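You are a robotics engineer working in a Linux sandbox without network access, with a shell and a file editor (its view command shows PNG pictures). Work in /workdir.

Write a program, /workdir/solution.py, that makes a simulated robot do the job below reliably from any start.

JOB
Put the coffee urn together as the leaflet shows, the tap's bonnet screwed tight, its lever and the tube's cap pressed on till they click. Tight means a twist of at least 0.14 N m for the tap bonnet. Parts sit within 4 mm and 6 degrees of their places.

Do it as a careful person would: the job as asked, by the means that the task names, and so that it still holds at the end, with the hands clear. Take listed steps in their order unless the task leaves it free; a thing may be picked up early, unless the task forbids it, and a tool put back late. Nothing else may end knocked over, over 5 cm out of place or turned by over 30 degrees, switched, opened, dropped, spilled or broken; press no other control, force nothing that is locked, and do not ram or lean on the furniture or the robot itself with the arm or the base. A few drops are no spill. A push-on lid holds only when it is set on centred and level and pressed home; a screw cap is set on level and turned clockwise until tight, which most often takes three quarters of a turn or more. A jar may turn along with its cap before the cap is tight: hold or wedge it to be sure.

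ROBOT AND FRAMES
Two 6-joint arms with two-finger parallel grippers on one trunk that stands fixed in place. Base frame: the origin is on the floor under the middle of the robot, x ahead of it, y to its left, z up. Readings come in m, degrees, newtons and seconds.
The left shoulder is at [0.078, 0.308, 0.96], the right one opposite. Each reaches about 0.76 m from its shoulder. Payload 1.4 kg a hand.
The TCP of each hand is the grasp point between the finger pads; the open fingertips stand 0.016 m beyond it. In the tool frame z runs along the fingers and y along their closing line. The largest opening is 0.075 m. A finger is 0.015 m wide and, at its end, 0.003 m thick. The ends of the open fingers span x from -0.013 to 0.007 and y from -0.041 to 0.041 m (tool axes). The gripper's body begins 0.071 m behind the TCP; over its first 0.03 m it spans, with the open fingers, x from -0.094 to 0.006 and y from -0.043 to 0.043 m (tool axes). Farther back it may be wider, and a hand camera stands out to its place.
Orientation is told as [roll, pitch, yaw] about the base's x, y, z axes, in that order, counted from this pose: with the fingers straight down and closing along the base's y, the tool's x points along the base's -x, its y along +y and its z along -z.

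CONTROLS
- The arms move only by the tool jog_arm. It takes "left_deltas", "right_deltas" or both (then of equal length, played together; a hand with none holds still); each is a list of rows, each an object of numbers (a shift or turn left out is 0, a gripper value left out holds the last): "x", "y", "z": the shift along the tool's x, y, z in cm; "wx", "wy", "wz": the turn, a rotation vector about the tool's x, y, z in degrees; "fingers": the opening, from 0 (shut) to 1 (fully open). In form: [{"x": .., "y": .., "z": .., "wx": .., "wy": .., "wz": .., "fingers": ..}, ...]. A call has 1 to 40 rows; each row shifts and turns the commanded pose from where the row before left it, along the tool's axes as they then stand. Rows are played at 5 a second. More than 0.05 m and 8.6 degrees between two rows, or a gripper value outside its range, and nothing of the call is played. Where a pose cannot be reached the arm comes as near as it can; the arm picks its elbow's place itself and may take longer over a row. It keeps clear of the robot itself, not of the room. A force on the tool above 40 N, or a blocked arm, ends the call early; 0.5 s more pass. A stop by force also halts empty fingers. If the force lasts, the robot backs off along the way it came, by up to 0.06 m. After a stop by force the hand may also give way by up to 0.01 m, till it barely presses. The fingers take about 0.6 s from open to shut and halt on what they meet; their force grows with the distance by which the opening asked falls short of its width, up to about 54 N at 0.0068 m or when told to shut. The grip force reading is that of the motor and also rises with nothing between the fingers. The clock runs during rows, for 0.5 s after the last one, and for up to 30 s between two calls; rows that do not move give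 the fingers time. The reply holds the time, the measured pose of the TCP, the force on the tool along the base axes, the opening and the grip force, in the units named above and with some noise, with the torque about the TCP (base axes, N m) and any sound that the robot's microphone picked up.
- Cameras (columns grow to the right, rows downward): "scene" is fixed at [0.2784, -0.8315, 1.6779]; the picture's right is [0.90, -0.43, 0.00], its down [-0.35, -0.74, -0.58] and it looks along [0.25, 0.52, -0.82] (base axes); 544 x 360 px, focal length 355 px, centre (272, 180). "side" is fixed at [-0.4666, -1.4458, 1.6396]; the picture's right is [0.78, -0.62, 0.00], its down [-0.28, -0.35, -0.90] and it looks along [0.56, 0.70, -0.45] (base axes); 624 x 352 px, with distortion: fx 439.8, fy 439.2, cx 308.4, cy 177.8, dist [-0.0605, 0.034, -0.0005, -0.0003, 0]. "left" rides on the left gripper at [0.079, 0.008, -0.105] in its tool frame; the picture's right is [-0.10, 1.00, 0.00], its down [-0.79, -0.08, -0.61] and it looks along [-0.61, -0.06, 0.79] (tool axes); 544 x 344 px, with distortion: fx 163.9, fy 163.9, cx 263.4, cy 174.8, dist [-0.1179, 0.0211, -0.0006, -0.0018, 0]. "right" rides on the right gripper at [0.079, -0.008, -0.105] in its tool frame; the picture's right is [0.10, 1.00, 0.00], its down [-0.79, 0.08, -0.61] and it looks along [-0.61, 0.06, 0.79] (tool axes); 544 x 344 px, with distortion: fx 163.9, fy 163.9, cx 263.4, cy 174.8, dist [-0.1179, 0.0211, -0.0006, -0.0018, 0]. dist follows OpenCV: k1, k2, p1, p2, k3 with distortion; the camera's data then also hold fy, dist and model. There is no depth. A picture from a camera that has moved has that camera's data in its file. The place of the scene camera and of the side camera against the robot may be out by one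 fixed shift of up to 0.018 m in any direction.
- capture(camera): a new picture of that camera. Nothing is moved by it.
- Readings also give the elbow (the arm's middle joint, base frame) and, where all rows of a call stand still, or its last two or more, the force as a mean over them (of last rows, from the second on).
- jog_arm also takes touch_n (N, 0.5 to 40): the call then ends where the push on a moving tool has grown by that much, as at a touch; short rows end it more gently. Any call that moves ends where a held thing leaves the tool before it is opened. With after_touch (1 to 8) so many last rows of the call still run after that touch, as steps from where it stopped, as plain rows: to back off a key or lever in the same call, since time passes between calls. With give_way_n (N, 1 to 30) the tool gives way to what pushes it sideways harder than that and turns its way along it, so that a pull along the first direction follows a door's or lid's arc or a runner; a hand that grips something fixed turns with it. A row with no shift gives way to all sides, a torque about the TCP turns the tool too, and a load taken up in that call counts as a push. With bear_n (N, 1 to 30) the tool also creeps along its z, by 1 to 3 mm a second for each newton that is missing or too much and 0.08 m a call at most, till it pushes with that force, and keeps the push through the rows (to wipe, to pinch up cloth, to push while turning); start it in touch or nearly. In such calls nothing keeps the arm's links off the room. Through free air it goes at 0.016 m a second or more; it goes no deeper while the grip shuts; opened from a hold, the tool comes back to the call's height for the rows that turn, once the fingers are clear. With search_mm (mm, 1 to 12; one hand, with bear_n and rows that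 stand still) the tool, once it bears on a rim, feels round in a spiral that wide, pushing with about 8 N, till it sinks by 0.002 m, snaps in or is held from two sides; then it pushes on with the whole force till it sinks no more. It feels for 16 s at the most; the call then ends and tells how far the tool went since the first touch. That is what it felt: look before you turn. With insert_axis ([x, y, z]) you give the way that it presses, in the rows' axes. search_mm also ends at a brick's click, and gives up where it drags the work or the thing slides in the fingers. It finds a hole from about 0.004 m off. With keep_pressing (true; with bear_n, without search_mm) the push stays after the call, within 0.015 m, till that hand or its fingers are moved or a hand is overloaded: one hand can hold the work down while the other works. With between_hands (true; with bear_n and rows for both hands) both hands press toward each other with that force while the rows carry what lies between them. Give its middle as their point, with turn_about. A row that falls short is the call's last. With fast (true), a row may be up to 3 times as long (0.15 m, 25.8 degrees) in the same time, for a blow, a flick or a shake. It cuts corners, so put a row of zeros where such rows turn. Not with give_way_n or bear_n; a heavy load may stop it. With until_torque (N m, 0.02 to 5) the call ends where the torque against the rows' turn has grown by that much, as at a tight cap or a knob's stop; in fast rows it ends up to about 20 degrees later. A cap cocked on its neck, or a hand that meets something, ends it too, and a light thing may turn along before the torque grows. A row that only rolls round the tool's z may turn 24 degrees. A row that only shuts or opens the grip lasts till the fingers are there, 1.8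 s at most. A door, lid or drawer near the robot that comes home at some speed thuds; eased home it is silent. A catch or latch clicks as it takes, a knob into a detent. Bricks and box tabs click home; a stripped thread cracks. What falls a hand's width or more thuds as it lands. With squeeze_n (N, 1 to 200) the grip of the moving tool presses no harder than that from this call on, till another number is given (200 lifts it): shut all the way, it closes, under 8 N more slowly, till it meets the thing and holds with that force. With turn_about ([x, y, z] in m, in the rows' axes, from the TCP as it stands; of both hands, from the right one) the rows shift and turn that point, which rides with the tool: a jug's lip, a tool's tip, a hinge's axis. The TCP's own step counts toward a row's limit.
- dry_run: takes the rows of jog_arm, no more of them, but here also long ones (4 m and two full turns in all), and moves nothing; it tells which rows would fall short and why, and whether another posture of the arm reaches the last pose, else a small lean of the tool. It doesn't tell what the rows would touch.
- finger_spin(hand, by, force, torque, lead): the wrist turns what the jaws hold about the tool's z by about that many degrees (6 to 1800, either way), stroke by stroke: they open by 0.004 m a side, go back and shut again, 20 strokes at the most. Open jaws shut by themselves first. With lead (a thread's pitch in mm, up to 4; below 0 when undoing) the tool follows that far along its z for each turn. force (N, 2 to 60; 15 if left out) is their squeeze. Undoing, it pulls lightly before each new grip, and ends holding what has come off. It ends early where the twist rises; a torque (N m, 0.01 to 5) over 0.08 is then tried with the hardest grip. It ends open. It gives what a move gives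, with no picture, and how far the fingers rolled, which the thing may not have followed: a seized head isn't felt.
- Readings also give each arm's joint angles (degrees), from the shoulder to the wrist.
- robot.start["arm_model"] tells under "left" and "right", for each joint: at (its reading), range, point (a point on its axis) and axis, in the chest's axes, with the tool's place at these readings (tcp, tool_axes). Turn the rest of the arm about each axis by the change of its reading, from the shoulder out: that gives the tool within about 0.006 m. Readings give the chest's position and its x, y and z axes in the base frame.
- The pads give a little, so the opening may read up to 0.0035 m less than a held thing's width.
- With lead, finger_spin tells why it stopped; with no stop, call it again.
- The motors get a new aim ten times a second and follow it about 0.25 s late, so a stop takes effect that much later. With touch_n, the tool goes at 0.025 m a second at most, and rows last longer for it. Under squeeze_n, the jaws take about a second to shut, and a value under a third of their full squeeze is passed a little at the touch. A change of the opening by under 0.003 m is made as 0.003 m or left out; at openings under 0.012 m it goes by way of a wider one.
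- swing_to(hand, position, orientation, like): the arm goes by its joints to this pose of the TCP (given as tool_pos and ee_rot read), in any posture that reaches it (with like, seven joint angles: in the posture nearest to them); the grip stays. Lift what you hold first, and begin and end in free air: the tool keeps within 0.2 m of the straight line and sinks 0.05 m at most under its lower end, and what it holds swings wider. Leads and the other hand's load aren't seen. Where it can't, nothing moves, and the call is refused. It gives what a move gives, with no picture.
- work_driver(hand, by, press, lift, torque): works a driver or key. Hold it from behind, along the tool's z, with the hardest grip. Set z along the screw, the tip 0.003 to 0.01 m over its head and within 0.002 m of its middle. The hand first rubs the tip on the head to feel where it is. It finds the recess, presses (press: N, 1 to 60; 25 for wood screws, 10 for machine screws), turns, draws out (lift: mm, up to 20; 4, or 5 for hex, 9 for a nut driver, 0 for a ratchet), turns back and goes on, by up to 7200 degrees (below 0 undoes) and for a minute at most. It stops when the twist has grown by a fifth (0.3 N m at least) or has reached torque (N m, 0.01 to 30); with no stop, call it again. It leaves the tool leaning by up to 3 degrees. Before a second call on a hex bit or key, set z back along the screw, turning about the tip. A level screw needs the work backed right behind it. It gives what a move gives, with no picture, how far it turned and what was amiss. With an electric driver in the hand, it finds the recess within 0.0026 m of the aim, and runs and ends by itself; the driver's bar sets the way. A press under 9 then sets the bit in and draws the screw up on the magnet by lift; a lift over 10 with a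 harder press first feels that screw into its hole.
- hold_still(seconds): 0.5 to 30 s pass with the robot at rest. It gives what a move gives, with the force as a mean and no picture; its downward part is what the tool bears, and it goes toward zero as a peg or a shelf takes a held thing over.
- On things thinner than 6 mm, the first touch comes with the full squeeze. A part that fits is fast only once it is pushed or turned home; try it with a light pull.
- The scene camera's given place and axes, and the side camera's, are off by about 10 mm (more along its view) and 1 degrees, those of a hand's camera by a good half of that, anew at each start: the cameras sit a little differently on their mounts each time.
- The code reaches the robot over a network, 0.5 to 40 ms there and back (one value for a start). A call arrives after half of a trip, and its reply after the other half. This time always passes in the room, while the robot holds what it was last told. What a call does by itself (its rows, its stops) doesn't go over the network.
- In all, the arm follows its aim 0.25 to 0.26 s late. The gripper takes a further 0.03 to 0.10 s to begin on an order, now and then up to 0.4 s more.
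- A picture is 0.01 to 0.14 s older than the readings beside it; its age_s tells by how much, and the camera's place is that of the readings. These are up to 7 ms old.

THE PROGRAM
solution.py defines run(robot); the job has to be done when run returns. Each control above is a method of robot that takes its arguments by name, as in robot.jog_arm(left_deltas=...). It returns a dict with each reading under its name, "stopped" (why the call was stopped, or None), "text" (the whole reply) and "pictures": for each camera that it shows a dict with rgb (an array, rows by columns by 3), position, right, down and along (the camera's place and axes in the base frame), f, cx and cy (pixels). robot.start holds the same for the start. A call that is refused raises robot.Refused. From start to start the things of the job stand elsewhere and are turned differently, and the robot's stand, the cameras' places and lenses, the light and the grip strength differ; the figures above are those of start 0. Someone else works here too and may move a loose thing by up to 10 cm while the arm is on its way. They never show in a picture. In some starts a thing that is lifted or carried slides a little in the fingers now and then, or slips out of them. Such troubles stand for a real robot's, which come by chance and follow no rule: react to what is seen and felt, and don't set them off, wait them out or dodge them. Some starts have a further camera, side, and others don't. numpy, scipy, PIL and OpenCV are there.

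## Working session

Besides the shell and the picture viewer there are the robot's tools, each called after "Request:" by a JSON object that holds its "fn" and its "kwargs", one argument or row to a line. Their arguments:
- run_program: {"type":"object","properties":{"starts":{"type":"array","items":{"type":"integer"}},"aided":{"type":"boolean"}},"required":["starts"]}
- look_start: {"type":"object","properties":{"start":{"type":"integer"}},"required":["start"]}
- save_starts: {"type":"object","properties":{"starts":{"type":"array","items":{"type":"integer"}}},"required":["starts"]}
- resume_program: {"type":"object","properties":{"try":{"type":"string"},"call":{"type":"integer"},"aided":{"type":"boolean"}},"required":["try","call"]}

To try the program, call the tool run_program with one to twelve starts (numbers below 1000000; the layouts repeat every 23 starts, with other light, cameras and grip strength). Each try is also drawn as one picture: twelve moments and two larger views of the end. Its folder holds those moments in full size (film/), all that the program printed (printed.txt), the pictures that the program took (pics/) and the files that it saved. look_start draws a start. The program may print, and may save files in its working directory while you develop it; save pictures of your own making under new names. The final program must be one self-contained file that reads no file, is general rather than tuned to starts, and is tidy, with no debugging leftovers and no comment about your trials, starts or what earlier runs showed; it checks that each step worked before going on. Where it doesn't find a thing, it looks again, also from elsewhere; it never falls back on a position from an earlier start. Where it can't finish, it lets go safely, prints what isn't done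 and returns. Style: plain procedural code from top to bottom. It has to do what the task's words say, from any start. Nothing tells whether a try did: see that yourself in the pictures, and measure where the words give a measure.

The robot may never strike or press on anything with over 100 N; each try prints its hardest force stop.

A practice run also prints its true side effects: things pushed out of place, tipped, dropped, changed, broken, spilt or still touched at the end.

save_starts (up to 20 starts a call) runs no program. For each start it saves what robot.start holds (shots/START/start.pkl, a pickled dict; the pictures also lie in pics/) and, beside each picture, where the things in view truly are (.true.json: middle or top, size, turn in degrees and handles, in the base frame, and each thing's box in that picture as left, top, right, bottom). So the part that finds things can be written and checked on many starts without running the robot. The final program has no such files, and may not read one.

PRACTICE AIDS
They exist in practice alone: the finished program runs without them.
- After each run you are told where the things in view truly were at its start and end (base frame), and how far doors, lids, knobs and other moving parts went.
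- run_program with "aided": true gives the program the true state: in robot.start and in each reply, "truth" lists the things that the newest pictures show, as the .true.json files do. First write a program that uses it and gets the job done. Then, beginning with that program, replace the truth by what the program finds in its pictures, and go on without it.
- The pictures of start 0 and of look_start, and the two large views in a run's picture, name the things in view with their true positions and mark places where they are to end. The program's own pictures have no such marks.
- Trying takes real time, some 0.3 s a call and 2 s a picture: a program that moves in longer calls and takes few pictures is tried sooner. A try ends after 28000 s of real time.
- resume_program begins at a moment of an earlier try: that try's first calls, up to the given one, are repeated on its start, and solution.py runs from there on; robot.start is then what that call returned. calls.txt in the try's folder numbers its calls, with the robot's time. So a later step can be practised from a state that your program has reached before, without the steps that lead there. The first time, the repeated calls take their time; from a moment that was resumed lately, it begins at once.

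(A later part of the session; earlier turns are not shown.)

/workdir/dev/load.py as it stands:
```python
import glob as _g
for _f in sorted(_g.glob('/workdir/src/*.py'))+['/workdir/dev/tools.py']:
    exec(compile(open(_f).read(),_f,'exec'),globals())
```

```bash
cd /workdir && cat src/b_shapes.py && cat src/g_handle.py
```

```text
# ---------------------------------------------------------------- the things

# How the inside of an edge looks against its outside: weights on the step in red, green and blue going outward.
# Steel mirrors what is round it, so any other step counts for it too.
DARK, PALE, GREY, GREEN, RED, DEEP_RED, BLUE, STEEL = range(8)
CUES = np.float32([[1 / 3] * 3, [-0.7, 0, 0], [-0.8, 1.3, -0.5], [0.8, -1.3, 0.5], [-0.8, 0.8, 0], [-0.4, 1, 0],
                   [0, 1.5, -1.5], [-0.64, 1.04, -0.4]])


def tube(radius, z0, z1, bore=0.0, at=np.eye(4), **edges):
    """A round solid. Its edges that show: sides, top and bottom (against the background), lip (all the top),
    collar (the near half of the top), hole, bead (a rolled rim), band (a painted ring)."""
    return dict(at=at @ shift(z=(z0 + z1) / 2000), size=np.array([radius, radius, (z1 - z0) / 2, radius, bore or -999]) / 1000, edges=edges)


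def block(half_x, half_y, z0, z1, at=np.eye(4), **edges):
    """A square solid. Its edges that show: sides and top (against the background), lip (all the top)."""
    return dict(at=at @ shift(z=(z0 + z1) / 2000), size=np.array([half_x, half_y, (z1 - z0) / 2, 9999, -999]) / 1000, edges=edges)


def placed(solids, pose):
    return [dict(solid, at=pose @ solid["at"]) for solid in solids]


def all_round(cue):
    return dict(sides=cue, top=cue, bottom=cue)


URN, BOARD, PLUNGER, SPRING, BONNET, LEVER = "coffee urn", "tap parts board", "tap plunger", "tap spring", "tap bonnet", "tap lever"
GLASS, CAP, STEM, BASKET, SPREADER, LID = "sight tube", "tube cap", "pump stem", "coffee basket", "spreader plate", "urn lid"
LEAFLET = "leaflet"
WIDE, INNER = (BASKET, SPREADER, LID), (STEM, BASKET, SPREADER, LID)
TAP, GAUGE = shift(0.165), shift(0.0705, 0.1)
ALONG_X, ALONG_Y = turn("y", 90), turn("x", -90)
URN_BASE = [tube(93.2, 0, 54, sides=DARK, bottom=DARK, collar=DARK)]
URN_BODY = [tube(91.8, 257.5, 260.3, 86, bead=STEEL), tube(88, 54, 257.5, 86)] + URN_BASE
SHAPES = {
    URN: URN_BODY + [tube(15, 73, 114.6, 11, at=TAP, sides=DARK, top=DARK), tube(6.6, 47.1, 66, at=TAP, sides=DARK, bottom=DARK),
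                     tube(11, 66, 76, at=TAP), tube(8, 86, 152, at=shift(z=0.085) @ ALONG_X),
                     tube(11.7, 221, 246, 7, at=GAUGE), tube(11.7, 70, 97, 7, at=GAUGE)]
    + [block(12, 4, z, z + 9, at=turn("z", bearing(GAUGE[:2, 3])) @ shift(0.099)) for z in (76, 226)]
    + [tube(6.1, -25, 25, at=shift(0, s * 0.122, 0.2158) @ ALONG_X, sides=DARK) for s in (-1, 1)]
    + [tube(6.1, -14, 14, at=shift(x, s * 0.103, 0.2158) @ ALONG_Y, sides=DARK) for s in (-1, 1) for x in (-0.031, 0.031)],
    BOARD: [block(110, 25, 0, 22.2, lip=PALE)],
    PLUNGER: [tube(10, 5, 18.7, sides=RED, top=RED), tube(8, 0, 5, bottom=RED), tube(4.6, 18.7, 53.5, sides=STEEL, top=STEEL)],
    SPRING: [tube(7.8, 0, 16, 5.5, **all_round(DARK))],
    LEVER: [tube(9.7, 0, 15.4, sides=RED, bottom=RED), block(4.3, 7.9, 15.4, 28, sides=RED), block(4.3, 9.1, 28, 40, sides=RED),
            block(4.3, 10.4, 40, 52, sides=RED, top=RED)],
    GLASS: [tube(6, 0, 175, sides=BLUE, top=BLUE)],
    BONNET: [tube(20.9, 0, 17.8, **all_round(DARK))],
    CAP: [tube(14.6, 0, 24, **all_round(DARK))],
    STEM: [tube(27.4, 0, 10.2, lip=STEEL), tube(4.9, 10.2, 190, sides=STEEL, top=STEEL), tube(13, 110, 112.6, lip=STEEL)],
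    BASKET: [tube(70.6, 60, 62.7, 66, collar=GREEN, top=STEEL), tube(69.3, 2, 60, 66), tube(66, 0, 3), tube(9, 3, 70.5, 5.2, hole=DARK)],
    SPREADER: [tube(71.6, 0, 3.8, lip=PALE), tube(15.2, 3.8, 16, 9.2, hole=DARK)],
    LID: [tube(94.3, 0, 11.6, lip=GREY), tube(60, 11.6, 20), tube(30, 20, 25), tube(9, 25, 33.4), tube(16.9, 33.4, 48, **all_round(DARK))],
    LEAFLET: [block(210, 149, -3, 0, at=shift(z=0.002) @ turn("x", 62) @ shift(0, 0.149), lip=PALE), block(210, 25, 0, 250, at=shift(0, 0.17))],
}
UP_CLOSE = {GLASS: [tube(6, 0, 175, **all_round(BLUE))] + [tube(6, z - 1, z + 1, band=RED) for z in np.linspace(44, 131.8, 5)],
            BASKET: [tube(70.3, 59.8, 62.3, 67.1, lip=STEEL, hole=DARK), tube(9, 3, 70.4, 4.7, hole=DARK)],
            LID: [tube(94.4, 0, 12, lip=STEEL), tube(17, 33.5, 47.5, **all_round(DARK))]}
IN_HAND = {**UP_CLOSE, LEVER: [tube(9.7, 0, 15.4, bottom=DEEP_RED)], BASKET: [tube(69.6, 1.7, 60, sides=STEEL, bottom=STEEL)]}
ON_BOARD = {PLUNGER: shift(-0.085, 0, 0.022), SPRING: shift(-0.03, 0, 0.022), LEVER: standing(0.028, 0, 90, 0.022), GLASS: shift(0.085, 0, 0.004)}
SURROUNDINGS = [block(3000, 3000, -500, 0, at=shift(z=TABLE)), block(170, 400, -500, 0, at=shift(0, 0, 0.91))]


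# ---------------------------------------------------------------- taking hold

# Where the pads hold a thing: height on its axis, its width there, how far beyond the TCP (mm); and the squeeze (N).
GRIPS = {PLUNGER: (48, 9.2, 9, 40), SPRING: (11.5, 16.6, 11, 50), BONNET: (11.5, 42.5, 11, 40), LEVER: (11, 19.4, 11, 50), GLASS: (169, 12, 10, 45),
         CAP: (16, 29.2, 8, 50), STEM: (181, 9.8, 7, 50), BASKET: (62, 18, 7, 50), SPREADER: (13.5, 31.5, 12, 40), LID: (41, 35, 9, 50)}
PITCHES, HEADINGS = np.r_[0:50:5, 50:65:2.5, 65:81:5], np.arange(0.0, 360, 10)


def grip(name, heading, pitch):
    """The tool's pose in the axes of a thing that it holds."""
    height, _, beyond, _ = GRIPS[name]
    return shift(z=height / 1000) @ pointing(heading, pitch) @ shift(0.002, 0, -beyond / 1000)


def all_holds(name, pose):
    """By pitch and heading. A thing that lies may be taken from either end; the fingertips stay off the table."""
    tools = pose @ grip(name, HEADINGS[None, :], (np.r_[-135:-20:5, 25:136:5] if lies(pose) else PITCHES)[:, None])
    tips = carry(tools, np.array([[-0.005, 0, 0.016], [0.004, 0, 0.016]]))[..., 2].min(-1)
    return inverse(pose) @ shift(z=np.maximum(carry(pose, SKINS[name])[:, 2].min() + 0.001 - tips, 0)) @ tools


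def gape(name):
    """The opening with which the fingers go round a thing."""
    return GRIPS[name][1] / 1000 + 0.016


def backed(tool, distance):
    """The tool drawn back square to its closing line, half along the fingers and half upward."""
    return tool @ shift(*np.moveaxis(distance * unit(tool[..., 2, :3] * [1, 0, 1] - [0, 0, 1]), -1, 0))


def ease(hand, tools, solids, width):
    """How comfortably the arm passes through each row of tool poses: up to 2, and below 0 where it cannot."""
    q = aim(hand, tools)
    joints = slack(q).min(-1)
    merit, able = np.full(joints.shape, -1.0), joints > 3
    if able.any():
        balls = hand_balls(width)
        far = length(balls[:, :3]) > 0.045 + width / 4
        body, tips = (clearance(hand, q[able].reshape(-1, 6), solids, b).reshape(-1, q.shape[-2]).min(1) for b in (balls[far], balls[~far]))
        twist = (np.abs(q[able][:, 0, 4] - 90) + np.abs(q[able][:, 0, 5])) / 1000
        merit[able] = np.where((body > 0.004) & (tips > 0.001), np.minimum(joints[able] / 25, 1) + np.minimum(body / 0.025, 1) - twist, -1)
    return merit


def ease_of_taking(hand, name, pose, holds):
    """For a thing that stands at this pose."""
    tools = pose @ holds
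    return ease(hand, np.stack([tools, shift(z=0.035) @ tools, backed(tools, 0.045)], -3), room({name: pose}), gape(name))


def varied(merit):
    """After a setback, chance has a say among the good choices."""
    return merit + (merit > 0.5) * RANDOM.uniform(0, 0.15 * NOW["setbacks"], merit.shape)


def approach(hand, name, hold, width):
    """Go, looking twice on the way, till the open fingers stand round a thing."""
    def goal():
        return pose_of(name) @ hold

    park(OTHER[hand], 45)
    set_fingers(hand, width)
    views = aim(hand, np.array([backed(goal(), far) @ turn("y", -more) for far in (0.13, 0.1, 0.07) for more in (0, 15)] + [backed(goal(), 0.045)]))
    travel(hand, views[np.argmax(np.minimum(clearance(hand, views, room(), tool_balls(hand)), 0.02))])
    expect(hand, name)
    travel(hand, aim(hand, backed(goal(), 0.04)), 0.01)
    expect(hand, name)
    glide(hand, backed(goal(), 0.008))
    glide(hand, goal())


def seat_in_fingers(hand, name):
    """The pads have centred the thing and set it square to their closing line."""
    hand_over(name, hand)
    HELD[hand], height = name, GRIPS[name][0] / 1000
    closing = POSE[name][1, :3]
    lean = unit(np.cross(UP, closing))
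    centred = POSE[name] @ shift(z=height) @ nudge(np.r_[0, 0, 0, -closing[2] * lean]) @ shift(z=-height)
    centred[1, 3] = 0
    fixed = np.array([np.r_[closing, 0, 0, 0] / 0.0002, np.r_[0, 0, 0, lean] / 0.005])
    add_doubt(name, doubt(0.5, 0.5, 1, 0) + 400 * np.linalg.pinv(fixed.T @ fixed))
    correct(hand, name, centred, fixed.T @ fixed)


def holding(hand):
    return abs(1000 * opening(hand) - GRIPS[HELD[hand]][1] + 1) < 4


def check_hold(hand):
    """If the thing has slipped out, it is to be sought below the hand."""
    if not holding(hand):
        name = HELD[hand]
        ASTRAY.add(name)
        DROPPED.add(name)
        believe(name, upright(pose_of(name)), doubt(20, 0.3, 0.1, 0))
        let_go(hand, None)
        raise Trouble(f"the {name} has slipped out of the {hand} hand")


def take(hand, name, hold):
    approach(hand, name, hold, gape(name))
    set_fingers(hand, 0, squeeze_n=GRIPS[name][3])
    seat_in_fingers(hand, name)
    check_hold(hand)
    glide(hand, shift(z=0.035) @ tool_pose(hand), 0.012)
    check_hold(hand)
    look(hand, name)


def let_go(hand, carrier):
    name = HELD.pop(hand)
    hand_over(name, carrier)
    set_fingers(hand, gape(name))
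    slide(hand, backed(tool_pose(hand), 0.045))


def upright(pose):
    return standing(pose[0, 3], pose[1, 3], bearing(pose[:, 0]))


def place_for(hand, places):
    """The first of these poses for the held thing that suits the hold, turned as suits best, and from how high it has to be let go."""
    name, solids = HELD[hand], room()
    for drop in (0, 0.008, 0.02, 0.04):
        for place in places:
            poses = place @ turn("z", HEADINGS)
            tools = shift(z=drop) @ poses @ inverse(POSE[name])
            merit = varied(ease(hand, np.stack([tools, shift(z=0.035) @ tools, backed(tools, 0.045)], -3), solids, gape(name)))
            merit[distances(solids, carry(shift(z=0.012) @ poses, SKINS[name])).min(1) < 0.01] = -1
            if merit.max() > 0.5:
                return poses[merit.argmax()], drop
    raise Trouble(f"there is no free place for the {name}")


def set_down(hand, places):
    name, (pose, drop) = HELD[hand], place_for(hand, places)
    travel(hand, aim(hand, shift(z=drop + 0.035) @ pose @ inverse(POSE[name])))
    check_hold(hand)
    look(hand, name)
    glide(hand, shift(z=drop + 0.008) @ pose @ inverse(POSE[name]))
    lower(hand, shift(z=drop - 0.002) @ pose @ inverse(POSE[name]))
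    let_go(hand, None)
    believe_resting(name, pose)
    expect(hand, name)


def free_places(name, hands, keep_off=()):
    """Poses on the table for a thing, the best first: far from all others and from the balls to keep off, and handy for these hands.
    It stands (but the sight tube is too slender), or else it lies across the last of these arms."""
    radius = length(SKINS[name][:, :2]).max()
    spots = standing(*np.mgrid[0:1:0.02, -1:1:0.02].reshape(2, -1))
    reach = np.array([length(spots[:, :2, 3] - shoulder(hand)[:2]) for hand in hands])
    usable = (on_table(spots[:, :3, 3]) > min(radius - 0.01, 0.045)) & (reach.min(0) > 0.27) & (reach.max(0) < 0.62)
    spots, reach = spots[usable], reach[:, usable]
    axis = spots[:, None, :3, 3] + UP * np.array([0.01, 0.06, 0.11])[:, None]
    others = solids_of({other: pose for other, pose in placed_things().items() if other != name})
    gap = distances(others, axis).min(1)
    for ball in keep_off:
        gap = np.minimum(gap, length(axis - ball[:3]).min(1) - ball[3])
    gap -= max(radius + 0.012, 0.04)
    order = np.argsort(np.abs(reach - 0.44).max(0) - 4 * np.minimum(gap, 0.05))
    spots = spots[order[gap[order] > 0]]
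    lying = [spot @ turn("z", bearing(spot[:3, 3] - shoulder(hands[-1])) + across) @ rest(name, *RESTS[name][0])
             for spot in spots[:120:4] for across in (-100, 100)]
    return list(spots[:40]) * (name != GLASS) + lying * (name not in WIDE)


def set_aside(name, also_for=(), keep_off=(), suits=lambda place: True):
    """Move a thing to a free place that suits, where these hands can take it too. False if there is no way."""
    holds = all_holds(name, pose_of(name))
    for hand in (nearer_hand(name), OTHER[nearer_hand(name)]):
        taking, places = ease_of_taking(hand, name, pose_of(name), holds), free_places(name, [hand, *also_for], keep_off)
        for k, place in enumerate(places if taking.max() > 0 else ()):
            merit = varied(np.minimum(taking, ease_of_taking(hand, name, place, holds).max(1, keepdims=True)) + 0.1 * taking)
            if merit.max() > 0.5 and suits(place):
                take(hand, name, holds.reshape(-1, 4, 4)[merit.argmax()])
                set_down(hand, places[k:])
                return True
    return False


def nearer_hand(name):
    return min(SIDE, key=lambda hand: length(pose_of(name)[:3, 3] - shoulder(hand)))


def stroke_lid_near():
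    """Stroke the lid a little toward the nearer hand: the fingertips catch at the foot of its dome. False if there is no way."""
    pose, hand = pose_of(LID), nearer_hand(LID)
    way = unit((shoulder(hand) - pose[:3, 3]) * [1, 1, 0])
    headings, pitches = np.reshape(np.meshgrid(np.arange(-30, 31, 10), PITCHES), (2, -1))
    holds = turn("z", bearing(way) - bearing(pose[:, 0])) @ shift(0.07, 0, 0.021) @ pointing(180 + headings, pitches) @ shift(-0.004, 0, -0.016)
    merit = ease_of_taking(hand, LID, pose, holds) - (pitches + np.abs(headings)) / 200
    if merit.max() < 0 or distances(room({LID: None}), carry(shift(*(0.015 * way + 0.012 * UP)) @ pose, SKINS[LID])).min() < 0.005:
        return False
    approach(hand, LID, holds[merit.argmax()], 0.014)
    lower(hand, shift(z=-0.007) @ tool_pose(hand))
    tow(hand, shift(*np.linspace(0 * way, 0.045 * way, 9).T) @ tool_pose(hand), -13)
    believe(LID, shift(*0.008 * way) @ pose_of(LID), doubt(5, 0.3, 0.1, 0))
    glide(hand, backed(tool_pose(hand), 0.07))
    expect(hand, LID)
    return True
```

```bash
cd /workdir && grep -n -i lever runs/054_start108/notes.txt | cut -c1-260 | head -40
```

```text
2:20 60s look left urn 0.82/219/0 board 1.00/65/1 plunger 0.81/26/0 spring 0.93/14/0 lever 1.00/23/0 tube 0.75/55/0 bonnet 1.00/18/0 cap 1.00/14/0 stem 0.90/49/0 basket 0.82/44/0 lid 1.00/80/0 
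3:21 60s look right urn 0.86/247/1 board 1.00/41/1 plunger 0.86/21/2 spring 1.00/9/0 lever 1.00/14/0 tube 0.95/39/0 bonnet 1.00/20/0 cap 1.00/19/0 stem 0.81/94/0 basket 0.94/64/0 plate 1.00/62/1 lid 0.93/61/0 
6:41 94s look left board 1.00/65/0 plunger 0.81/26/0 spring 0.86/14/0 lever 1.00/23/0 tube 0.98/55/0 bonnet 1.00/18/0 cap 1.00/14/0 stem 0.92/48/0 basket 0.70/44/0 lid 1.00/80/0 
7:42 94s look right board 1.00/40/1 plunger 0.78/23/0 spring 0.89/9/0 lever 1.00/15/0 tube 0.97/39/0 bonnet 1.00/20/0 cap 1.00/19/0 stem 0.79/94/0 basket 0.97/64/0 plate 0.98/62/0 lid 0.67/61/0 
10:62 129s look left plunger 0.83/36/1 urn 0.79/253/1 board 1.00/90/1 spring 0.94/17/0 lever 1.00/33/0 tube 1.00/77/0 bonnet 0.91/22/2 basket 0.73/22/0 lid 1.00/76/0 
11:64 131s look left plunger 0.86/51/1 urn 0.78/180/1 board 1.00/95/1 spring 0.72/25/0 lever 0.98/45/1 tube 0.70/77/0 bonnet 0.89/9/0 lid 1.00/52/0 
12:69 136s look left plunger 1.00/40/1 urn 0.78/180/1 board 1.00/99/2 spring 0.85/26/0 lever 0.92/51/1 tube 0.80/187/2 lid 1.00/47/0 | held err [ 0.5 -1.8 -0.1] tilt est 0.5 true 1
28:88 159s look left urn 0.86/236/0 board 1.00/66/0 spring 0.93/14/0 lever 1.00/23/0 tube 0.98/55/0 bonnet 1.00/18/0 cap 1.00/14/0 stem 0.94/54/0 basket 0.78/36/0 lid 1.00/80/0 
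29:89 159s look right urn 0.79/279/0 board 1.00/41/0 spring 0.89/9/0 lever 1.00/15/0 tube 0.95/39/0 bonnet 1.00/20/0 cap 1.00/19/0 stem 0.80/96/0 basket 0.95/64/0 plate 1.00/62/0 lid 0.89/44/0 
30:94 168s look left spring 0.94/18/2 !urn 1.00/35/0 board 1.00/91/1 lever 0.97/33/0 tube 0.75/36/0 bonnet 1.00/20/0 cap 0.93/14/0 plate 1.00/9/0 lid 0.97/111/1 
31:96 170s look left spring 0.96/27/0 !urn 1.00/23/1 board 0.99/91/1 lever 1.00/16/1 tube 0.82/11/0 bonnet 1.00/13/0 cap 0.92/13/0 lid 0.99/108/0 
32:101 174s look left !urn 1.00/9/0 board 1.00/91/1 lever 1.00/24/0 !tube 0.40/42/0 bonnet 0.96/23/0 cap 0.93/14/0 plate 0.69/13/0 lid 0.97/107/0 | held err [ 0.4 -1.2 -0.5] tilt est 0.1 true 0
48:120 197s look left urn 0.89/235/1 board 1.00/66/0 lever 1.00/23/0 tube 0.98/55/0 bonnet 1.00/18/0 cap 1.00/14/0 stem 0.94/54/0 basket 0.75/36/0 lid 1.00/80/0 
49:121 197s look right urn 0.79/280/1 board 1.00/42/0 lever 0.80/15/0 tube 1.00/39/0 bonnet 1.00/20/0 cap 1.00/19/0 stem 0.82/94/0 basket 0.97/64/0 plate 1.00/62/0 lid 0.91/45/0 
50:125 205s look left bonnet 1.00/42/1 urn 0.89/133/1 board 1.00/65/0 lever 0.96/26/0 tube 1.00/65/0 cap 1.00/30/1 basket 0.82/55/0 lid 0.94/47/0 
51:127 207s look left bonnet 1.00/55/0 urn 0.65/98/1 board 0.94/69/0 lever 1.00/21/0 tube 1.00/71/0 cap 0.87/23/3 basket 0.69/35/0 lid 1.00/38/0 
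52:132 212s look left !bonnet 0.49/43/0 urn 0.73/89/2 board 0.93/69/0 lever 1.00/21/0 tube 0.82/165/0 basket 0.87/31/1 lid 0.97/35/0 | held err [ 0.6 -1.4 -1.1] tilt est 0.7 true 0
80:210 350s look left urn 0.66/162/2 bonnet 0.80/55/1 board 0.99/72/1 lever 0.97/30/0 tube 0.99/73/0 lid 0.96/68/0 
81:213 356s look left urn 0.84/219/0 board 1.00/66/0 lever 1.00/23/0 tube 0.98/55/0 !bonnet 0.55/22/0 cap 1.00/14/0 stem 0.94/48/0 basket 0.89/36/0 lid 1.00/80/0 
82:214 356s look right urn 0.78/263/0 board 1.00/41/0 lever 0.93/15/0 tube 1.00/39/0 bonnet 0.80/20/0 cap 1.00/19/0 stem 0.74/94/0 basket 1.00/64/0 plate 1.00/62/0 lid 0.91/44/0 
83:218 363s look left lever 1.00/42/0 urn 0.85/147/0 board 1.00/96/0 tube 0.69/131/0 bonnet 0.82/28/1 cap 0.93/14/0 stem 0.83/60/0 basket 0.86/22/0 plate 0.97/32/0 lid 0.98/104/0 
84:220 365s look left lever 0.94/51/1 urn 0.96/69/1 board 0.99/108/1 tube 0.79/47/0 bonnet 1.00/11/0 cap 1.00/15/0 stem 0.89/57/0 basket 0.90/10/0 !plate 0.42/31/0 lid 0.89/91/0 
85:225 370s look left lever 0.73/11/0 urn 0.89/85/0 board 0.99/116/1 tube 0.78/79/0 bonnet 1.00/25/0 cap 1.00/15/0 stem 0.91/57/0 basket 0.89/9/0 plate 0.75/32/0 lid 0.89/93/0 | held err [ 1.2 -3.2 -0.5] tilt est 0.4 true 1
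86:225 370s TAKEN left pitch 50 tap lever est in urn [ 255.5 -153.    55.8] tilt 0.5 | true in urn [ 252.8 -151.7] z [ 55. 107.] tilt 1 yaw 28 F [0.1, -0.7, -1.8] w 20.2  
87:227 374s look left urn 0.79/182/1 lever 0.80/10/0 tube 1.00/53/0 !bonnet 0.39/33/0 cap 1.00/17/0 stem 0.91/66/0 basket 0.81/52/0 plate 0.95/37/0 lid 0.95/64/1 | held err [ 1.2 -2.5 -0.6] tilt est 0.3 true 1
88:229 376s look left lever 1.00/11/0 urn 0.91/175/1 tube 0.85/62/0 bonnet 0.59/61/0 cap 1.00/20/1 stem 0.90/77/0 basket 0.91/35/0 plate 0.78/46/0 | held err [ 0.9 -3.2 -0.4] tilt est 0.1 true 1
90:231 378s look left lever 1.00/11/0 urn~0.86 0.88/181/1 tube 0.81/72/9 bonnet 0.56/63/0 cap 0.95/20/2 stem 0.81/73/1 basket 0.85/26/0 plate 0.93/45/0 | held err [ 0.1 -3.3 -0. ] tilt est 0.4 true 1
92:233 379s look left lever 0.82/11/0 urn 0.85/189/3 tube 0.74/87/6 bonnet 0.63/63/1 cap 1.00/20/0 stem 0.94/69/0 basket 0.96/24/0 plate 0.93/43/0 | held err [ 0.7 -3.3 -0.6] tilt est 0.3 true 1
96:236 383s aligned tap lever up 9 est 1.4 -0.1 true 1.4 0.3 tilt 1 pitch 51
97:238 385s lowered left -0.4 tap lever est in urn [165.7  -0.4 124. ] tilt 0.1 | true in urn [164.4  -0.5] z [122. 175.] tilt 1 yaw 9 F [-0.6, 1.0, 1.3] w 20.2  
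98:239 385s look left lever 1.00/11/0 urn 0.81/216/4 tube 0.78/138/2 !bonnet 0.42/53/1 cap 1.00/21/1 stem 0.83/64/0 basket 0.88/16/0 plate 0.91/43/0 | held err [ 0.9 -3.  -0.3] tilt est 0.4 true 1
99:245 392s pressed True tap lever est in urn [165.9  -0.6 121.2] tilt 0.2 | true in urn [164.8   0.8] z [121. 173.] tilt 1 yaw 9 F [-2.2, 1.1, 4.0] w 19.9  
100:247 395s LET GO tap lever est in urn [165.9  -0.6 121.2] tilt 0.2 | true in urn [164.    0.4] z [121. 173.] tilt 0 yaw 9
101:248 395s look left urn 0.89/180/1 lever 0.94/50/5 tube 0.88/141/5 bonnet 0.59/49/0 cap 1.00/20/2 stem 0.84/56/1 basket 0.65/31/0 plate 0.91/44/0 lid 1.00/19/0 
102:251 400s look left urn 0.88/216/0 board 1.00/70/0 lever 1.00/26/0 tube 1.00/55/0 bonnet 0.58/19/0 cap 1.00/14/1 stem 0.89/53/1 basket 0.89/36/0 lid 1.00/80/0 
103:252 400s look right urn 0.78/264/1 board 1.00/42/0 lever 0.92/25/1 tube 1.00/39/0 bonnet 0.83/18/0 cap 1.00/19/0 stem 0.76/96/0 basket 0.95/64/0 plate 0.98/62/0 lid 0.91/44/0 
105:258 410s look right tube 0.85/73/2 urn 0.73/63/1 board 1.00/71/0 lever 0.57/44/2 lid 0.98/97/0 
106:263 415s look right tube 0.79/225/0 !urn 0.93/58/4 board 1.00/64/2 lever 0.60/25/1 lid 0.99/100/0 | held err [ 0.4 -0.7  0. ] tilt est 0.2 true 0
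108:265 420s look right urn 0.83/245/1 board 1.00/54/0 lever 0.92/26/0 tube 0.90/226/1 bonnet 0.85/20/0 basket 1.00/30/2 lid 0.93/54/0 | held err [ 0.5 -0.5 -0.5] tilt est 12.6 true 13
122:278 435s look right tube 0.75/167/0 urn 0.79/186/1 board 1.00/37/0 lever 0.75/24/1 lid 0.89/61/0 | held err [ 0.1 -1.   0.1] tilt est 0.3 true 0
```

```bash
cd /workdir && cat dev/tools.py | head -150; cat dev/shots.py
```

```text
# ---- development helpers (exec'd after the source parts)
import pickle, time
np.set_printoptions(precision=4, suppress=True, linewidth=170)
LOG, SHOTS, TRUTH = [], [], {}
_call = call
def note_truth(r):
    t = r.get('truth')
    if t:
        for x in (t if isinstance(t, list) else t['things']): TRUTH[x['name']] = x
def call(control, **k):
    r = _call(control, **k); note_truth(r)
    LOG.append((len(LOG) + 1, control, k, {a: b for a, b in r.items() if a != 'pictures'}))
    if control == 'capture':
        p = dict(r['pictures'][k['camera']])
        p.update(cam=k['camera'], n=len(LOG), tag=NOW.get('tag', ''), read={a: b for a, b in NOW['reading'].items() if a not in ('pictures', 'truth', 'text', 'arm_model')}, truth=dict(TRUTH), held=dict(HELD), on=dict(ON), bent=dict(BENT), pose={a: b.copy() for a, b in POSE.items()})
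        SHOTS.append(p)
    return r
def shot(cam, tag=''):
    NOW['tag'] = tag; return call('capture', camera=cam)['pictures'][cam]
def true_pose(t):
    c = np.array(t['centre'], float); y = t['yaw']
    if t['name'] == URN:
        y -= 90; c[:2] -= 0.04184 * np.array([np.cos(np.radians(y)), np.sin(np.radians(y))])
    return standing(c[0], c[1], y, t['foot_top_z'][0])
def use_truth():
    for n, t in TRUTH.items():
        if n in SHAPES and n not in HELD.values(): believe(n, true_pose(t), doubt(0.5, 0.2, 0.1, 0.5))
def show(hand, tag=''):
    r = NOW['reading']
    extra = [l for l in r['text'].split('\n') if not l.startswith(('left_', 'right_', 'chest', 'time', 'left joints', 'right joints'))]
    print(len(LOG), tag, 't', r['time'], 'p', reading(hand, 'tool_pos'), 'F', r.get(hand + '_mean force', r[hand + '_ft_force']), 'T', r[hand + '_torque'], 'w', r[hand + '_gripper_width'], r[hand + '_gripper_force'], (r['stopped'] or '')[:60], [e for e in extra if not e.startswith('stopped')])
def tr(n):
    t = TRUTH[n]; print('   truth', n, true_pose(t)[:3, 3], 'yaw', t['yaw'], 'tilt', t.get('tilt'), t['foot_top_z'])
def experiment(robot, main):
    begin(robot); note_truth(robot.start)
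    try: main()
    finally: pickle.dump(dict(log=LOG, shots=SHOTS, start=dict(robot.start)), open('data.pkl', 'wb'))
CAM0 = {h: np.array(m) for h, m in dict(
    left=[[-0.10, -0.79, -0.61, 0.0794], [1.0, -0.08, -0.06, 0.0068], [0, -0.61, 0.79, -0.1034], [0, 0, 0, 1]],
    right=[[0.10, -0.79, -0.61, 0.080], [1.0, 0.08, 0.06, -0.0067], [0, -0.61, 0.79, -0.105], [0, 0, 0, 1]]).items()}
def rand_view(hand, target, dist, margin=0.035, pitch=(-15, 65), down=(0, 90), n=3000, spread=0.5):
    "a random free pose from which the target is in the clear part of the picture"
    R = RANDOM
    ax = pointing(bearing(target - shoulder(hand)) + R.uniform(-110, 110, n), R.uniform(*pitch, n), R.normal(0, 18, n))
    d = unit(np.c_[R.uniform(-spread, spread, n), R.uniform(-0.7, -0.05, n), np.ones(n)]) * R.uniform(*dist, n)[:, None]
    p = carry(CAM0[hand], d); off = np.einsum('nij,nj->ni', ax[:, :3, :3], p)
    look = np.einsum('nij,nj->ni', ax[:, :3, :3], unit(p - CAM0[hand][:3, 3])); el = np.degrees(np.arcsin(-look[:, 2]))
    ax[:, :3, 3] = target - off; q = joints_for(hand, ax)
    ok = (slack(q) > 3) & (el > down[0]) & (el < down[1]); q = q[ok]
    if len(q): q = q[clearance(hand, q, room(hand), tool_balls(hand)) > margin]
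    if not len(q): return None
    q = q[:4]; return q[np.argmin(np.abs(q - angles(hand)).max(1))]
def visit(hand, target, dist, tag, **k):
    q = rand_view(hand, np.array(target), dist, **k)
    if q is None: print('no view', tag); return
    try: travel(hand, q, 0.03)
    except Trouble as e: print(tag, e); return
    jog(hand, [{}]); shot(hand, tag); use_truth()

def draw(picture, names=None, k=2.0, gamma=0.75):
    im = cv2.resize(np.clip((picture['rgb'] / 255.) ** gamma * 255, 0, 255).astype(np.uint8), None, fx=k, fy=k, interpolation=cv2.INTER_CUBIC)
    hand = ON[picture['camera']]
    for n in (names or [n for n in SHAPES if n in POSE] + ([hand] if hand else [])):
        pose = inverse(pose_of(picture['camera'])) @ pose_of(n)
        S_ = finger_edges(picture['width']) if n in SIDE else edge_samples(SHAPES[n], 3 * max(length(pose[:3, 3]), 0.1) / picture['f'])
        P, _, sh = outline(S_, pose)
        if n not in SIDE: sh = edge_scores(picture, S_, pose, 1)[1] & unhidden(picture, n, S_, pose)
        for u in project(picture, carry(pose, P))[sh]: cv2.circle(im, tuple(((u + .5) * k * 16 - 8).astype(int)), 12, (255, 0, 255), -1, cv2.LINE_AA, 4)
    return im
class Fake:
    class Refused(Exception): pass
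    def __init__(s, start): s.start = start
def mont(ims, out='/workdir/pics/a.png', cols=3, scale=1.0, labels=None):
    import sys; sys.path.insert(0, '/workdir/dev'); import mont as M; M.mont(ims, out, cols, scale, labels)

# ---- overlays, checkpoints
import os
VERB = dict(fit=[], on=True, base=0)
_trial = trial
def trial(picture, name, *a, **k):
    f = _trial(picture, name, *a, **k); VERB.setdefault('all', []).append(f); return f
_observe = observe
def observe(picture, name, *a, **k):
    was = POSE[name].copy() if ON.get(name) in SIDE and name in GRIPS else None
    VERB['all'] = []; r = _observe(picture, name, *a, **k); VERB['pic'] = picture; fs = [f for f in VERB['all'] if f]
    if fs:
        f = ([f for f in fs if f['share'] == r] or fs)[0]
        VERB['fit'].append('%s%s%s %.2f/%d/%.0f' % ('' if r >= SEEN else '!', name.split()[-1], '' if f is fs[0] else '~%.2f' % fs[0]['share'], f['share'], f['count'], f['surprise']))
        if was is not None and f is not fs[0]:
            g = shift(z=GRIPS[name][0] / 1000); T = tool_pose(ON[name]); d = turn('z', 90 - bearing(T[:, 1]))[:3, :3] @ T[:3, :3] @ (POSE[name] @ g - was @ g)[:3, 3]
            VERB['fit'][-1] += '{fw %.1f up %.1f sw %.1f}' % (1000 * d[0], 1000 * d[2], np.degrees(Rotation.from_matrix((POSE[name] @ inverse(was))[:3, :3]).as_rotvec()[1]))
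    return r
def ncall(): return VERB['base'] + len(LOG)
def note(*a):
    with open('notes.txt', 'a') as f: print(ncall(), '%.0fs' % NOW['reading']['time'], *a, file=f)
_look = look
def look(hand, *first, **k):
    VERB['fit'].clear(); r = _look(hand, *first, **k)
    os.makedirs('dbg', exist_ok=True); p = VERB['pic']
    cv2.imwrite('dbg/%04d.png' % ncall(), np.vstack([draw(p), cv2.resize(np.clip((p['rgb'] / 255.) ** .75 * 255, 0, 255).astype(np.uint8), None, fx=2, fy=2, interpolation=cv2.INTER_CUBIC)])[..., ::-1])
    extra = ''
    if URN in TRUTH and 'truth' in NOW['reading'] and TRUTH[URN].get('tilt'): extra = 'URN TILT %s' % TRUTH[URN]['tilt']
    if hand in HELD and HELD[hand] in TRUTH and 'truth' in NOW['reading']:
        n = HELD[hand]; t = TRUTH[n]; P = pose_of(n); mid = carry(P, np.array([[0, 0, SKINS[n][:, 2].max() / 2]]))[0]
        extra += '| held err %s tilt est %.1f true %s' % (np.round(1000 * (np.array(t['centre']) - mid), 1), np.degrees(np.arccos(min(1, P[2, 2]))), t.get('tilt'))
    note('look', hand, ' '.join(VERB['fit']), extra); return r
def checkpoint():
    pickle.dump(dict(NOW={a: b for a, b in NOW.items() if a not in ('robot', 'reading')}, POSE=POSE, ON=ON, BENT=BENT, HELD=HELD, TRUTH=TRUTH, ASTRAY=ASTRAY, DROPPED=DROPPED), open('ck%04d.pkl' % ncall(), 'wb'))
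def restore(run, n, robot=None):
    d = pickle.load(open(sorted(glob.glob(f'/workdir/runs/{run}*/ck{n:04d}.pkl'))[0], 'rb')); VERB['base'] = n
    for a, b in d.items(): globals()[a].update(b)
    NOW.setdefault('setbacks', 0)
    if robot is not None:
        NOW['robot'] = robot; take_readings(robot.start); note_truth(robot.start)
def resume(robot, run, n, main):
    restore(run, n, robot)
    try: main()
    finally: pickle.dump(dict(log=LOG, shots=SHOTS, start=dict(robot.start)), open('data.pkl', 'wb'))
import glob
def rel(name, to=None):
    "true place of a thing in the urn's true axes (mm)"
    t = TRUTH[name]; U = true_pose(TRUTH[URN]); c = carry(inverse(U), np.array([t['centre']]))[0]
    return '%s true in urn %s z %s tilt %s yaw %.0f' % (name, np.round(1000 * c[:2], 1), np.round(1000 * (np.array(t['foot_top_z']) - TABLE), 1), t.get('tilt'), wrap(t['yaw'] - TRUTH[URN]['yaw']))
def est(name):
    P = relative(URN, name)[0]; return '%s est in urn %s tilt %.1f' % (name, np.round(1000 * P[:3, 3], 1), np.degrees(np.arccos(min(1, P[2, 2]))))

# ---- step notes
def both(name):
    return (est(name) + ' | ' + rel(name)[len(name) + 1:]) if name in TRUTH and URN in TRUTH and name in POSE else (est(name) if name in POSE and URN in POSE else name)
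def state(hand):
    r = NOW['reading']; heard = [l for l in r['text'].split('\n') if l.startswith('heard')]
    return 'F %s w %.1f %s %s' % (r.get(hand + '_ft_force'), 1000 * opening(hand), (r.get('stopped') or '')[:50], heard or '')
def wrap_note(fname, after):
    f = globals()[fname]
    def g(*a, **k):
        held = dict(HELD); r = f(*a, **k)
        try: after(held, r, *a, **k)
        except Exception as e: note('NOTE FAILED', fname, repr(e))
        return r
    globals()[fname] = g
def urn_note():
    return 'urn est %s %.0f' % (POSE[URN][:2, 3], bearing(POSE[URN][:, 0])) + (' true %s %.0f tilt %s' % (true_pose(TRUTH[URN])[:2, 3], wrap(TRUTH[URN]['yaw'] - 90), TRUTH[URN].get('tilt')) if URN in TRUTH else '')
def report(trouble):
    import traceback
    checkpoint(); note('TROUBLE', str(trouble), [f.name for f in traceback.extract_tb(trouble.__traceback__) if f.name != 'g'][2:], [state(h) for h in SIDE],
                       [(n, TRUTH[n]['centre'], TRUTH[n].get('tilt'), TRUTH[n]['yaw']) for n in ASTRAY if n in TRUTH])
def attempt(step, *arguments):
    try: step(*arguments)
    except (Trouble, ValueError) as trouble:
        print('Setback:', trouble); report(trouble); return False
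# python3 dev/shots.py RUN "a:b" name half cols scale : crops round a thing's true place
import sys,glob,pickle
exec(open('/workdir/dev/load.py').read())
run=sorted(glob.glob('/workdir/runs/'+sys.argv[1]+'*'))[0];d=pickle.load(open(run+'/data.pkl','rb'))
base=len(open(run+'/calls.txt').read().strip().split('\n'))-len(d['log'])
want=set(eval('np.r_[%s]'%sys.argv[2]).tolist());name=eval(sys.argv[3]);h=int(sys.argv[4]);ims=[];L=[]
for s in d['shots']:
    if s['n']+base in want:
        u=project(s,carry(inverse(camera_place(s)),np.array([s['truth'][name]['centre']])))[0].astype(int)
        if not(0<u[0]<s['rgb'].shape[1] and 0<u[1]<s['rgb'].shape[0]): continue
        im=np.pad(((s['rgb']/255.)**.75*255).astype(np.uint8),((h,h),(h,h),(0,0)))[u[1]:u[1]+2*h,u[0]:u[0]+2*h]
        ims.append(im if s['cam']=='scene' else im[::-1,::-1].copy());L.append('%d %s'%(s['n']+base,s['cam']))
mont(ims,'/workdir/pics/a.png',int(sys.argv[5]),float(sys.argv[6]),L)
```

```bash
cd /workdir && cat src/c_state.py
```

```text
# ---------------------------------------------------------------- what the program knows
#
# One Kalman filter holds the poses of the things together with the errors of the arms and the cameras. Every
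# picture corrects both, so the arms grow more exact as they work.

NOW = {}      # the robot, its newest readings and joint angles, the filter's covariance
POSE = {}     # name -> pose in the axes of what carries it
ON = {}       # name -> the thing or hand that carries it; None for the room
BENT = {}     # "<hand> joints", "<hand> sag" -> six joint errors in degrees
HELD = {}     # hand -> thing
ASTRAY = set()  # the things that are not where POSE has them
DROPPED = set()  # the things that have slipped out of a hand, and may have turned over
SLOTS = list(SHAPES) + ["scene camera"] + [f"{hand} {part}" for hand in SIDE for part in ("base", "joints", "sag", "drift", "camera")]
SLOT = {name: slice(6 * k, 6 * k + 6) for k, name in enumerate(SLOTS)}


class Trouble(Exception):
    """A step did not work."""


def doubt(across, up, tilt, spin, pose=np.eye(4)):
    """The covariance of a pose from its standard deviations in mm and degrees."""
    axes = np.kron(np.eye(2), pose[:3, :3])
    return axes.T @ np.diag(np.r_[np.array([across, across, up]) / 1000, np.radians([tilt, tilt, spin])] ** 2) @ axes


DRIFT = doubt(0.8, 0.8, 0.15, 0.15)


def set_doubt(name, covariance):
    NOW["doubt"][SLOT[name], :] = NOW["doubt"][:, SLOT[name]] = 0
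    NOW["doubt"][SLOT[name], SLOT[name]] = covariance


def add_doubt(name, covariance):
    NOW["doubt"][SLOT[name], SLOT[name]] += covariance


def believe(name, pose, covariance, on=None):
    POSE[name], ON[name] = pose, on
    set_doubt(name, covariance)


def keep_beliefs():
    return dict(POSE), dict(ON), dict(BENT), dict(NOW, doubt=NOW["doubt"].copy())


def restore_beliefs(kept):
    for store, content in zip((POSE, ON, BENT, NOW), kept):
        store.clear()
        store.update(content)


def doubt_the_arm(hand):
    """Know nothing of this arm's errors."""
    POSE[f"{hand} base"], POSE[f"{hand} drift"] = shift(*shoulder(hand)), np.eye(4)
    BENT[f"{hand} joints"], BENT[f"{hand} sag"] = np.zeros(6), np.zeros(6)
    set_doubt(f"{hand} base", doubt(7, 4, 0.8, 0.3))
    set_doubt(f"{hand} joints", np.diag(np.square([0.7, 0.8, 0.8, 2.5, 2.5, 3.5])))
    set_doubt(f"{hand} sag", np.eye(6) * 0.5 ** 2)
    set_doubt(f"{hand} drift", DRIFT)


def call(control, **arguments):
    try:
        reply = getattr(NOW["robot"], control)(**arguments)
    except NOW["robot"].Refused as refusal:
        raise Trouble(f"{control} was refused: {refusal}")
    if "left_tool_pos" in reply:
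        take_readings(reply)
    NOW["clicks"] += any(line.startswith("heard") and ("snap" in line or "click" in line) for line in reply["text"].splitlines())
    return reply


def take_readings(reply):
    NOW["reading"] = reply
    for hand in SIDE:
        q = joints_for(hand, read_tool(hand))
        set_angles(hand, q if q[2] > 30 else np.delete(reading(hand, "joint angles"), 2))


def set_angles(hand, q):
    """The arm stands at q now. What was learnt of its local error fades with the way it has come."""
    keep, slot = np.exp(-length(q - NOW.get(hand, q)) / 40), SLOT[f"{hand} drift"]
    POSE[f"{hand} drift"] = nudge(keep * apart(np.eye(4), POSE[f"{hand} drift"]))
    NOW["doubt"][slot, :] *= keep
    NOW["doubt"][:, slot] *= keep
    add_doubt(f"{hand} drift", (1 - keep ** 2) * DRIFT)
    NOW[hand] = q


def reading(hand, name):
    return np.array(NOW["reading"][f"{hand}_{name}"], float)


def read_tool(hand):
    roll, pitch, yaw = reading(hand, "ee_rot")
    return shift(*reading(hand, "tool_pos")) @ turn("z", yaw) @ turn("y", pitch) @ turn("x", roll) @ turn("y", 180)


def angles(hand):
    return NOW[hand]


def opening(hand):
    return float(reading(hand, "gripper_width"))


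def levers(q):
    """How the six sag figures bend the six joints at angles q."""
    a = np.radians(q)
    upper, fore, wrist = np.sin(a[..., 1]), np.sin(a[..., 1] + a[..., 2]), np.sin(a[..., 1] + a[..., 2] + a[..., 3])
    matrix = np.zeros(a.shape + (6,))
    for k, (joint, lever) in enumerate([(1, upper), (1, fore), (2, fore), (2, wrist), (3, wrist), (4, np.cos(a[..., 4]))]):
        matrix[..., joint, k] = lever
    return matrix


def true_tool(hand, q):
    """Where the tool truly is when the joints read q."""
    bent = q + BENT[f"{hand} joints"] + levers(q) @ BENT[f"{hand} sag"]
    return POSE[f"{hand} base"] @ shift(*-shoulder(hand)) @ links(hand, bent)[3] @ POSE[f"{hand} drift"]


def tool_pose(hand):
    return true_tool(hand, angles(hand))


def aim(hand, tool):
    """The joint readings at which the tool truly has this pose (one or many); nan where it is too far."""
    q = joints_for(hand, shift(*shoulder(hand)) @ inverse(POSE[f"{hand} base"]) @ tool @ inverse(POSE[f"{hand} drift"])) - BENT[f"{hand} joints"]
    return q - levers(q) @ BENT[f"{hand} sag"]


def as_read(hand, tool):
    """The pose to command so that the tool truly gets this one."""
    q = aim(hand, tool)
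    return links(hand, q)[3] if np.isfinite(q).all() else tool @ inverse(tool_pose(hand)) @ read_tool(hand)


def pose_of(name):
    if name is None:
        return np.eye(4)
    return tool_pose(name) if name in SIDE else pose_of(ON[name]) @ POSE[name]


def sure(name):
    return name is None or name in SIDE or name in POSE and name not in ASTRAY and sure(ON[name])


def adjoint(pose):
    matrix = np.kron(np.eye(2), pose[:3, :3])
    matrix[:3, 3:] = np.cross(pose[:3, 3], pose[:3, :3].T).T
    return matrix


def influence(name):
    """How the errors in the filter move this thing, camera or tool, in its own axes."""
    matrix = np.zeros((6, 6 * len(SLOTS)))
    if name in SIDE:
        q, tool = angles(name), tool_pose(name)
        by_joint = apart(tool, true_tool(name, q + 0.01 * np.eye(6))).T / 0.01
        matrix[:, SLOT[f"{name} base"]] = adjoint(inverse(tool) @ POSE[f"{name} base"])
        matrix[:, SLOT[f"{name} joints"]], matrix[:, SLOT[f"{name} sag"]] = by_joint, by_joint @ levers(q)
        matrix[:, SLOT[f"{name} drift"]] = np.eye(6)
    elif name is not None:
        matrix = adjoint(inverse(POSE[name])) @ influence(ON[name])
        matrix[:, SLOT[name]] += np.eye(6)
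    return matrix


def relative(origin, name):
    """The pose of one against the other, and how the errors in the filter move it."""
    pose = inverse(pose_of(origin)) @ pose_of(name)
    return pose, influence(name) - adjoint(inverse(pose)) @ influence(origin)


def hand_over(name, carrier):
    """From now on the thing moves with this hand or thing."""
    change = np.eye(6 * len(SLOTS))
    POSE[name], change[SLOT[name]] = relative(carrier, name)
    ON[name], NOW["doubt"] = carrier, change @ NOW["doubt"] @ change.T


def correct(origin, name, measured, weight, ahead=0.0):
    """Take in a measurement of one against the other, given as a pose and a small step ahead of it.
    The weight is the inverse of its covariance and may be singular."""
    done = np.zeros(6 * len(SLOTS))
    for _ in range(3):
        pose, matrix = relative(origin, name)
        gain = NOW["doubt"] @ matrix.T @ np.linalg.solve(weight @ matrix @ NOW["doubt"] @ matrix.T + np.eye(6), weight)
        step = gain @ (matrix @ done - apart(measured, pose) + ahead) - done
        done += step
        for key in POSE:
            POSE[key] = POSE[key] @ nudge(step[SLOT[key]])
        for key in BENT:
            BENT[key] = BENT[key] + step[SLOT[key]]
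    NOW["doubt"] -= gain @ matrix @ NOW["doubt"]
    NOW["doubt"] = (NOW["doubt"] + NOW["doubt"].T) / 2


def camera_place(picture):
    pose = shift(*picture["position"])
    pose[:3, :3] = Rotation.from_matrix(np.c_[picture["right"], picture["down"], picture["along"]]).as_matrix()
    return pose


def begin(robot):
    for store in (NOW, POSE, ON, BENT, HELD, ASTRAY, DROPPED):
        store.clear()
    NOW.update(robot=robot, clicks=0, doubt=np.zeros((6 * len(SLOTS),) * 2))
    for hand in SIDE:
        doubt_the_arm(hand)
    take_readings(robot.start)
    pictures = robot.start["pictures"]
    for hand in SIDE:
        believe(f"{hand} camera", inverse(read_tool(hand)) @ camera_place(pictures[hand]), doubt(4, 5, 0.6, 0.6), hand)
    believe("scene camera", camera_place(pictures["scene"]), doubt(13, 18, 1, 1))
```

```bash
cd /workdir && python3 dev/shots.py 054_start108 "218:249" LEVER 60 5 2.5 2>&1 | tail -3; for d in runs/054_start* runs/047_start*; do echo -n "${d##*/} "; grep -E 'TAKEN.*tap lever|lowered.*tap lever|LET GO tap lever' $d/notes.txt | sed -E 's/.*(TAKEN [a-z]+ pitch [0-9]+|lowered|LET GO).* yaw (-?[0-9]+).*/\1 \2;/' | tr '\n' ' '; echo; done
```

```text
054_start106 TAKEN left pitch 53 1; lowered 0; LET GO 0; 
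054_start107 TAKEN left pitch 53 82; lowered 0; LET GO 0; 
054_start108 TAKEN left pitch 50 28; lowered 9; LET GO 9; 
054_start109 TAKEN left pitch 35 98; lowered -180; lowered -180; lowered -180; lowered -180; LET GO -180; 
054_start110 TAKEN left pitch 50 -14; lowered 0; LET GO 1; 
054_start111 TAKEN left pitch 35 84; lowered -179; lowered -179; LET GO -179; 
054_start112 TAKEN left pitch 50 -12; lowered 0; LET GO 0; 
054_start113 TAKEN left pitch 35 19; lowered -2; LET GO -2; 
054_start114 TAKEN left pitch 53 -6; lowered 0; LET GO 0; 
054_start115 TAKEN left pitch 53 29; lowered 1; LET GO 0; 
054_start116 TAKEN left pitch 35 129; lowered -180; LET GO -180; 
054_start117 TAKEN left pitch 53 -19; lowered 0; lowered -1; LET GO 0; 
047_start14 TAKEN left pitch 53 1; lowered 1; LET GO 1; 
047_start15 TAKEN left pitch 53 76; lowered 1; LET GO 0; 
047_start16 TAKEN left pitch 50 18; lowered 2; LET GO 1; 
047_start17 TAKEN left pitch 52 44; lowered 1; LET GO 1; 
047_start18 TAKEN left pitch 53 -1; lowered -1; LET GO 0; 
047_start19 TAKEN left pitch 52 49; lowered 10; LET GO 10; 
047_start2 TAKEN left pitch 50 18; lowered 1; LET GO 1; 
047_start20 TAKEN left pitch 50 -11; lowered -1; lowered -1; LET GO 0; 
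047_start21 TAKEN left pitch 45 14; lowered 0; LET GO 0; 
047_start24 TAKEN left pitch 30 126; lowered -180; LET GO -180; 
047_start33 TAKEN left pitch 52 10; lowered 3; lowered 3; LET GO 3; 
047_start9 TAKEN left pitch 53 -39; lowered 1; lowered 1; LET GO 1; 
```

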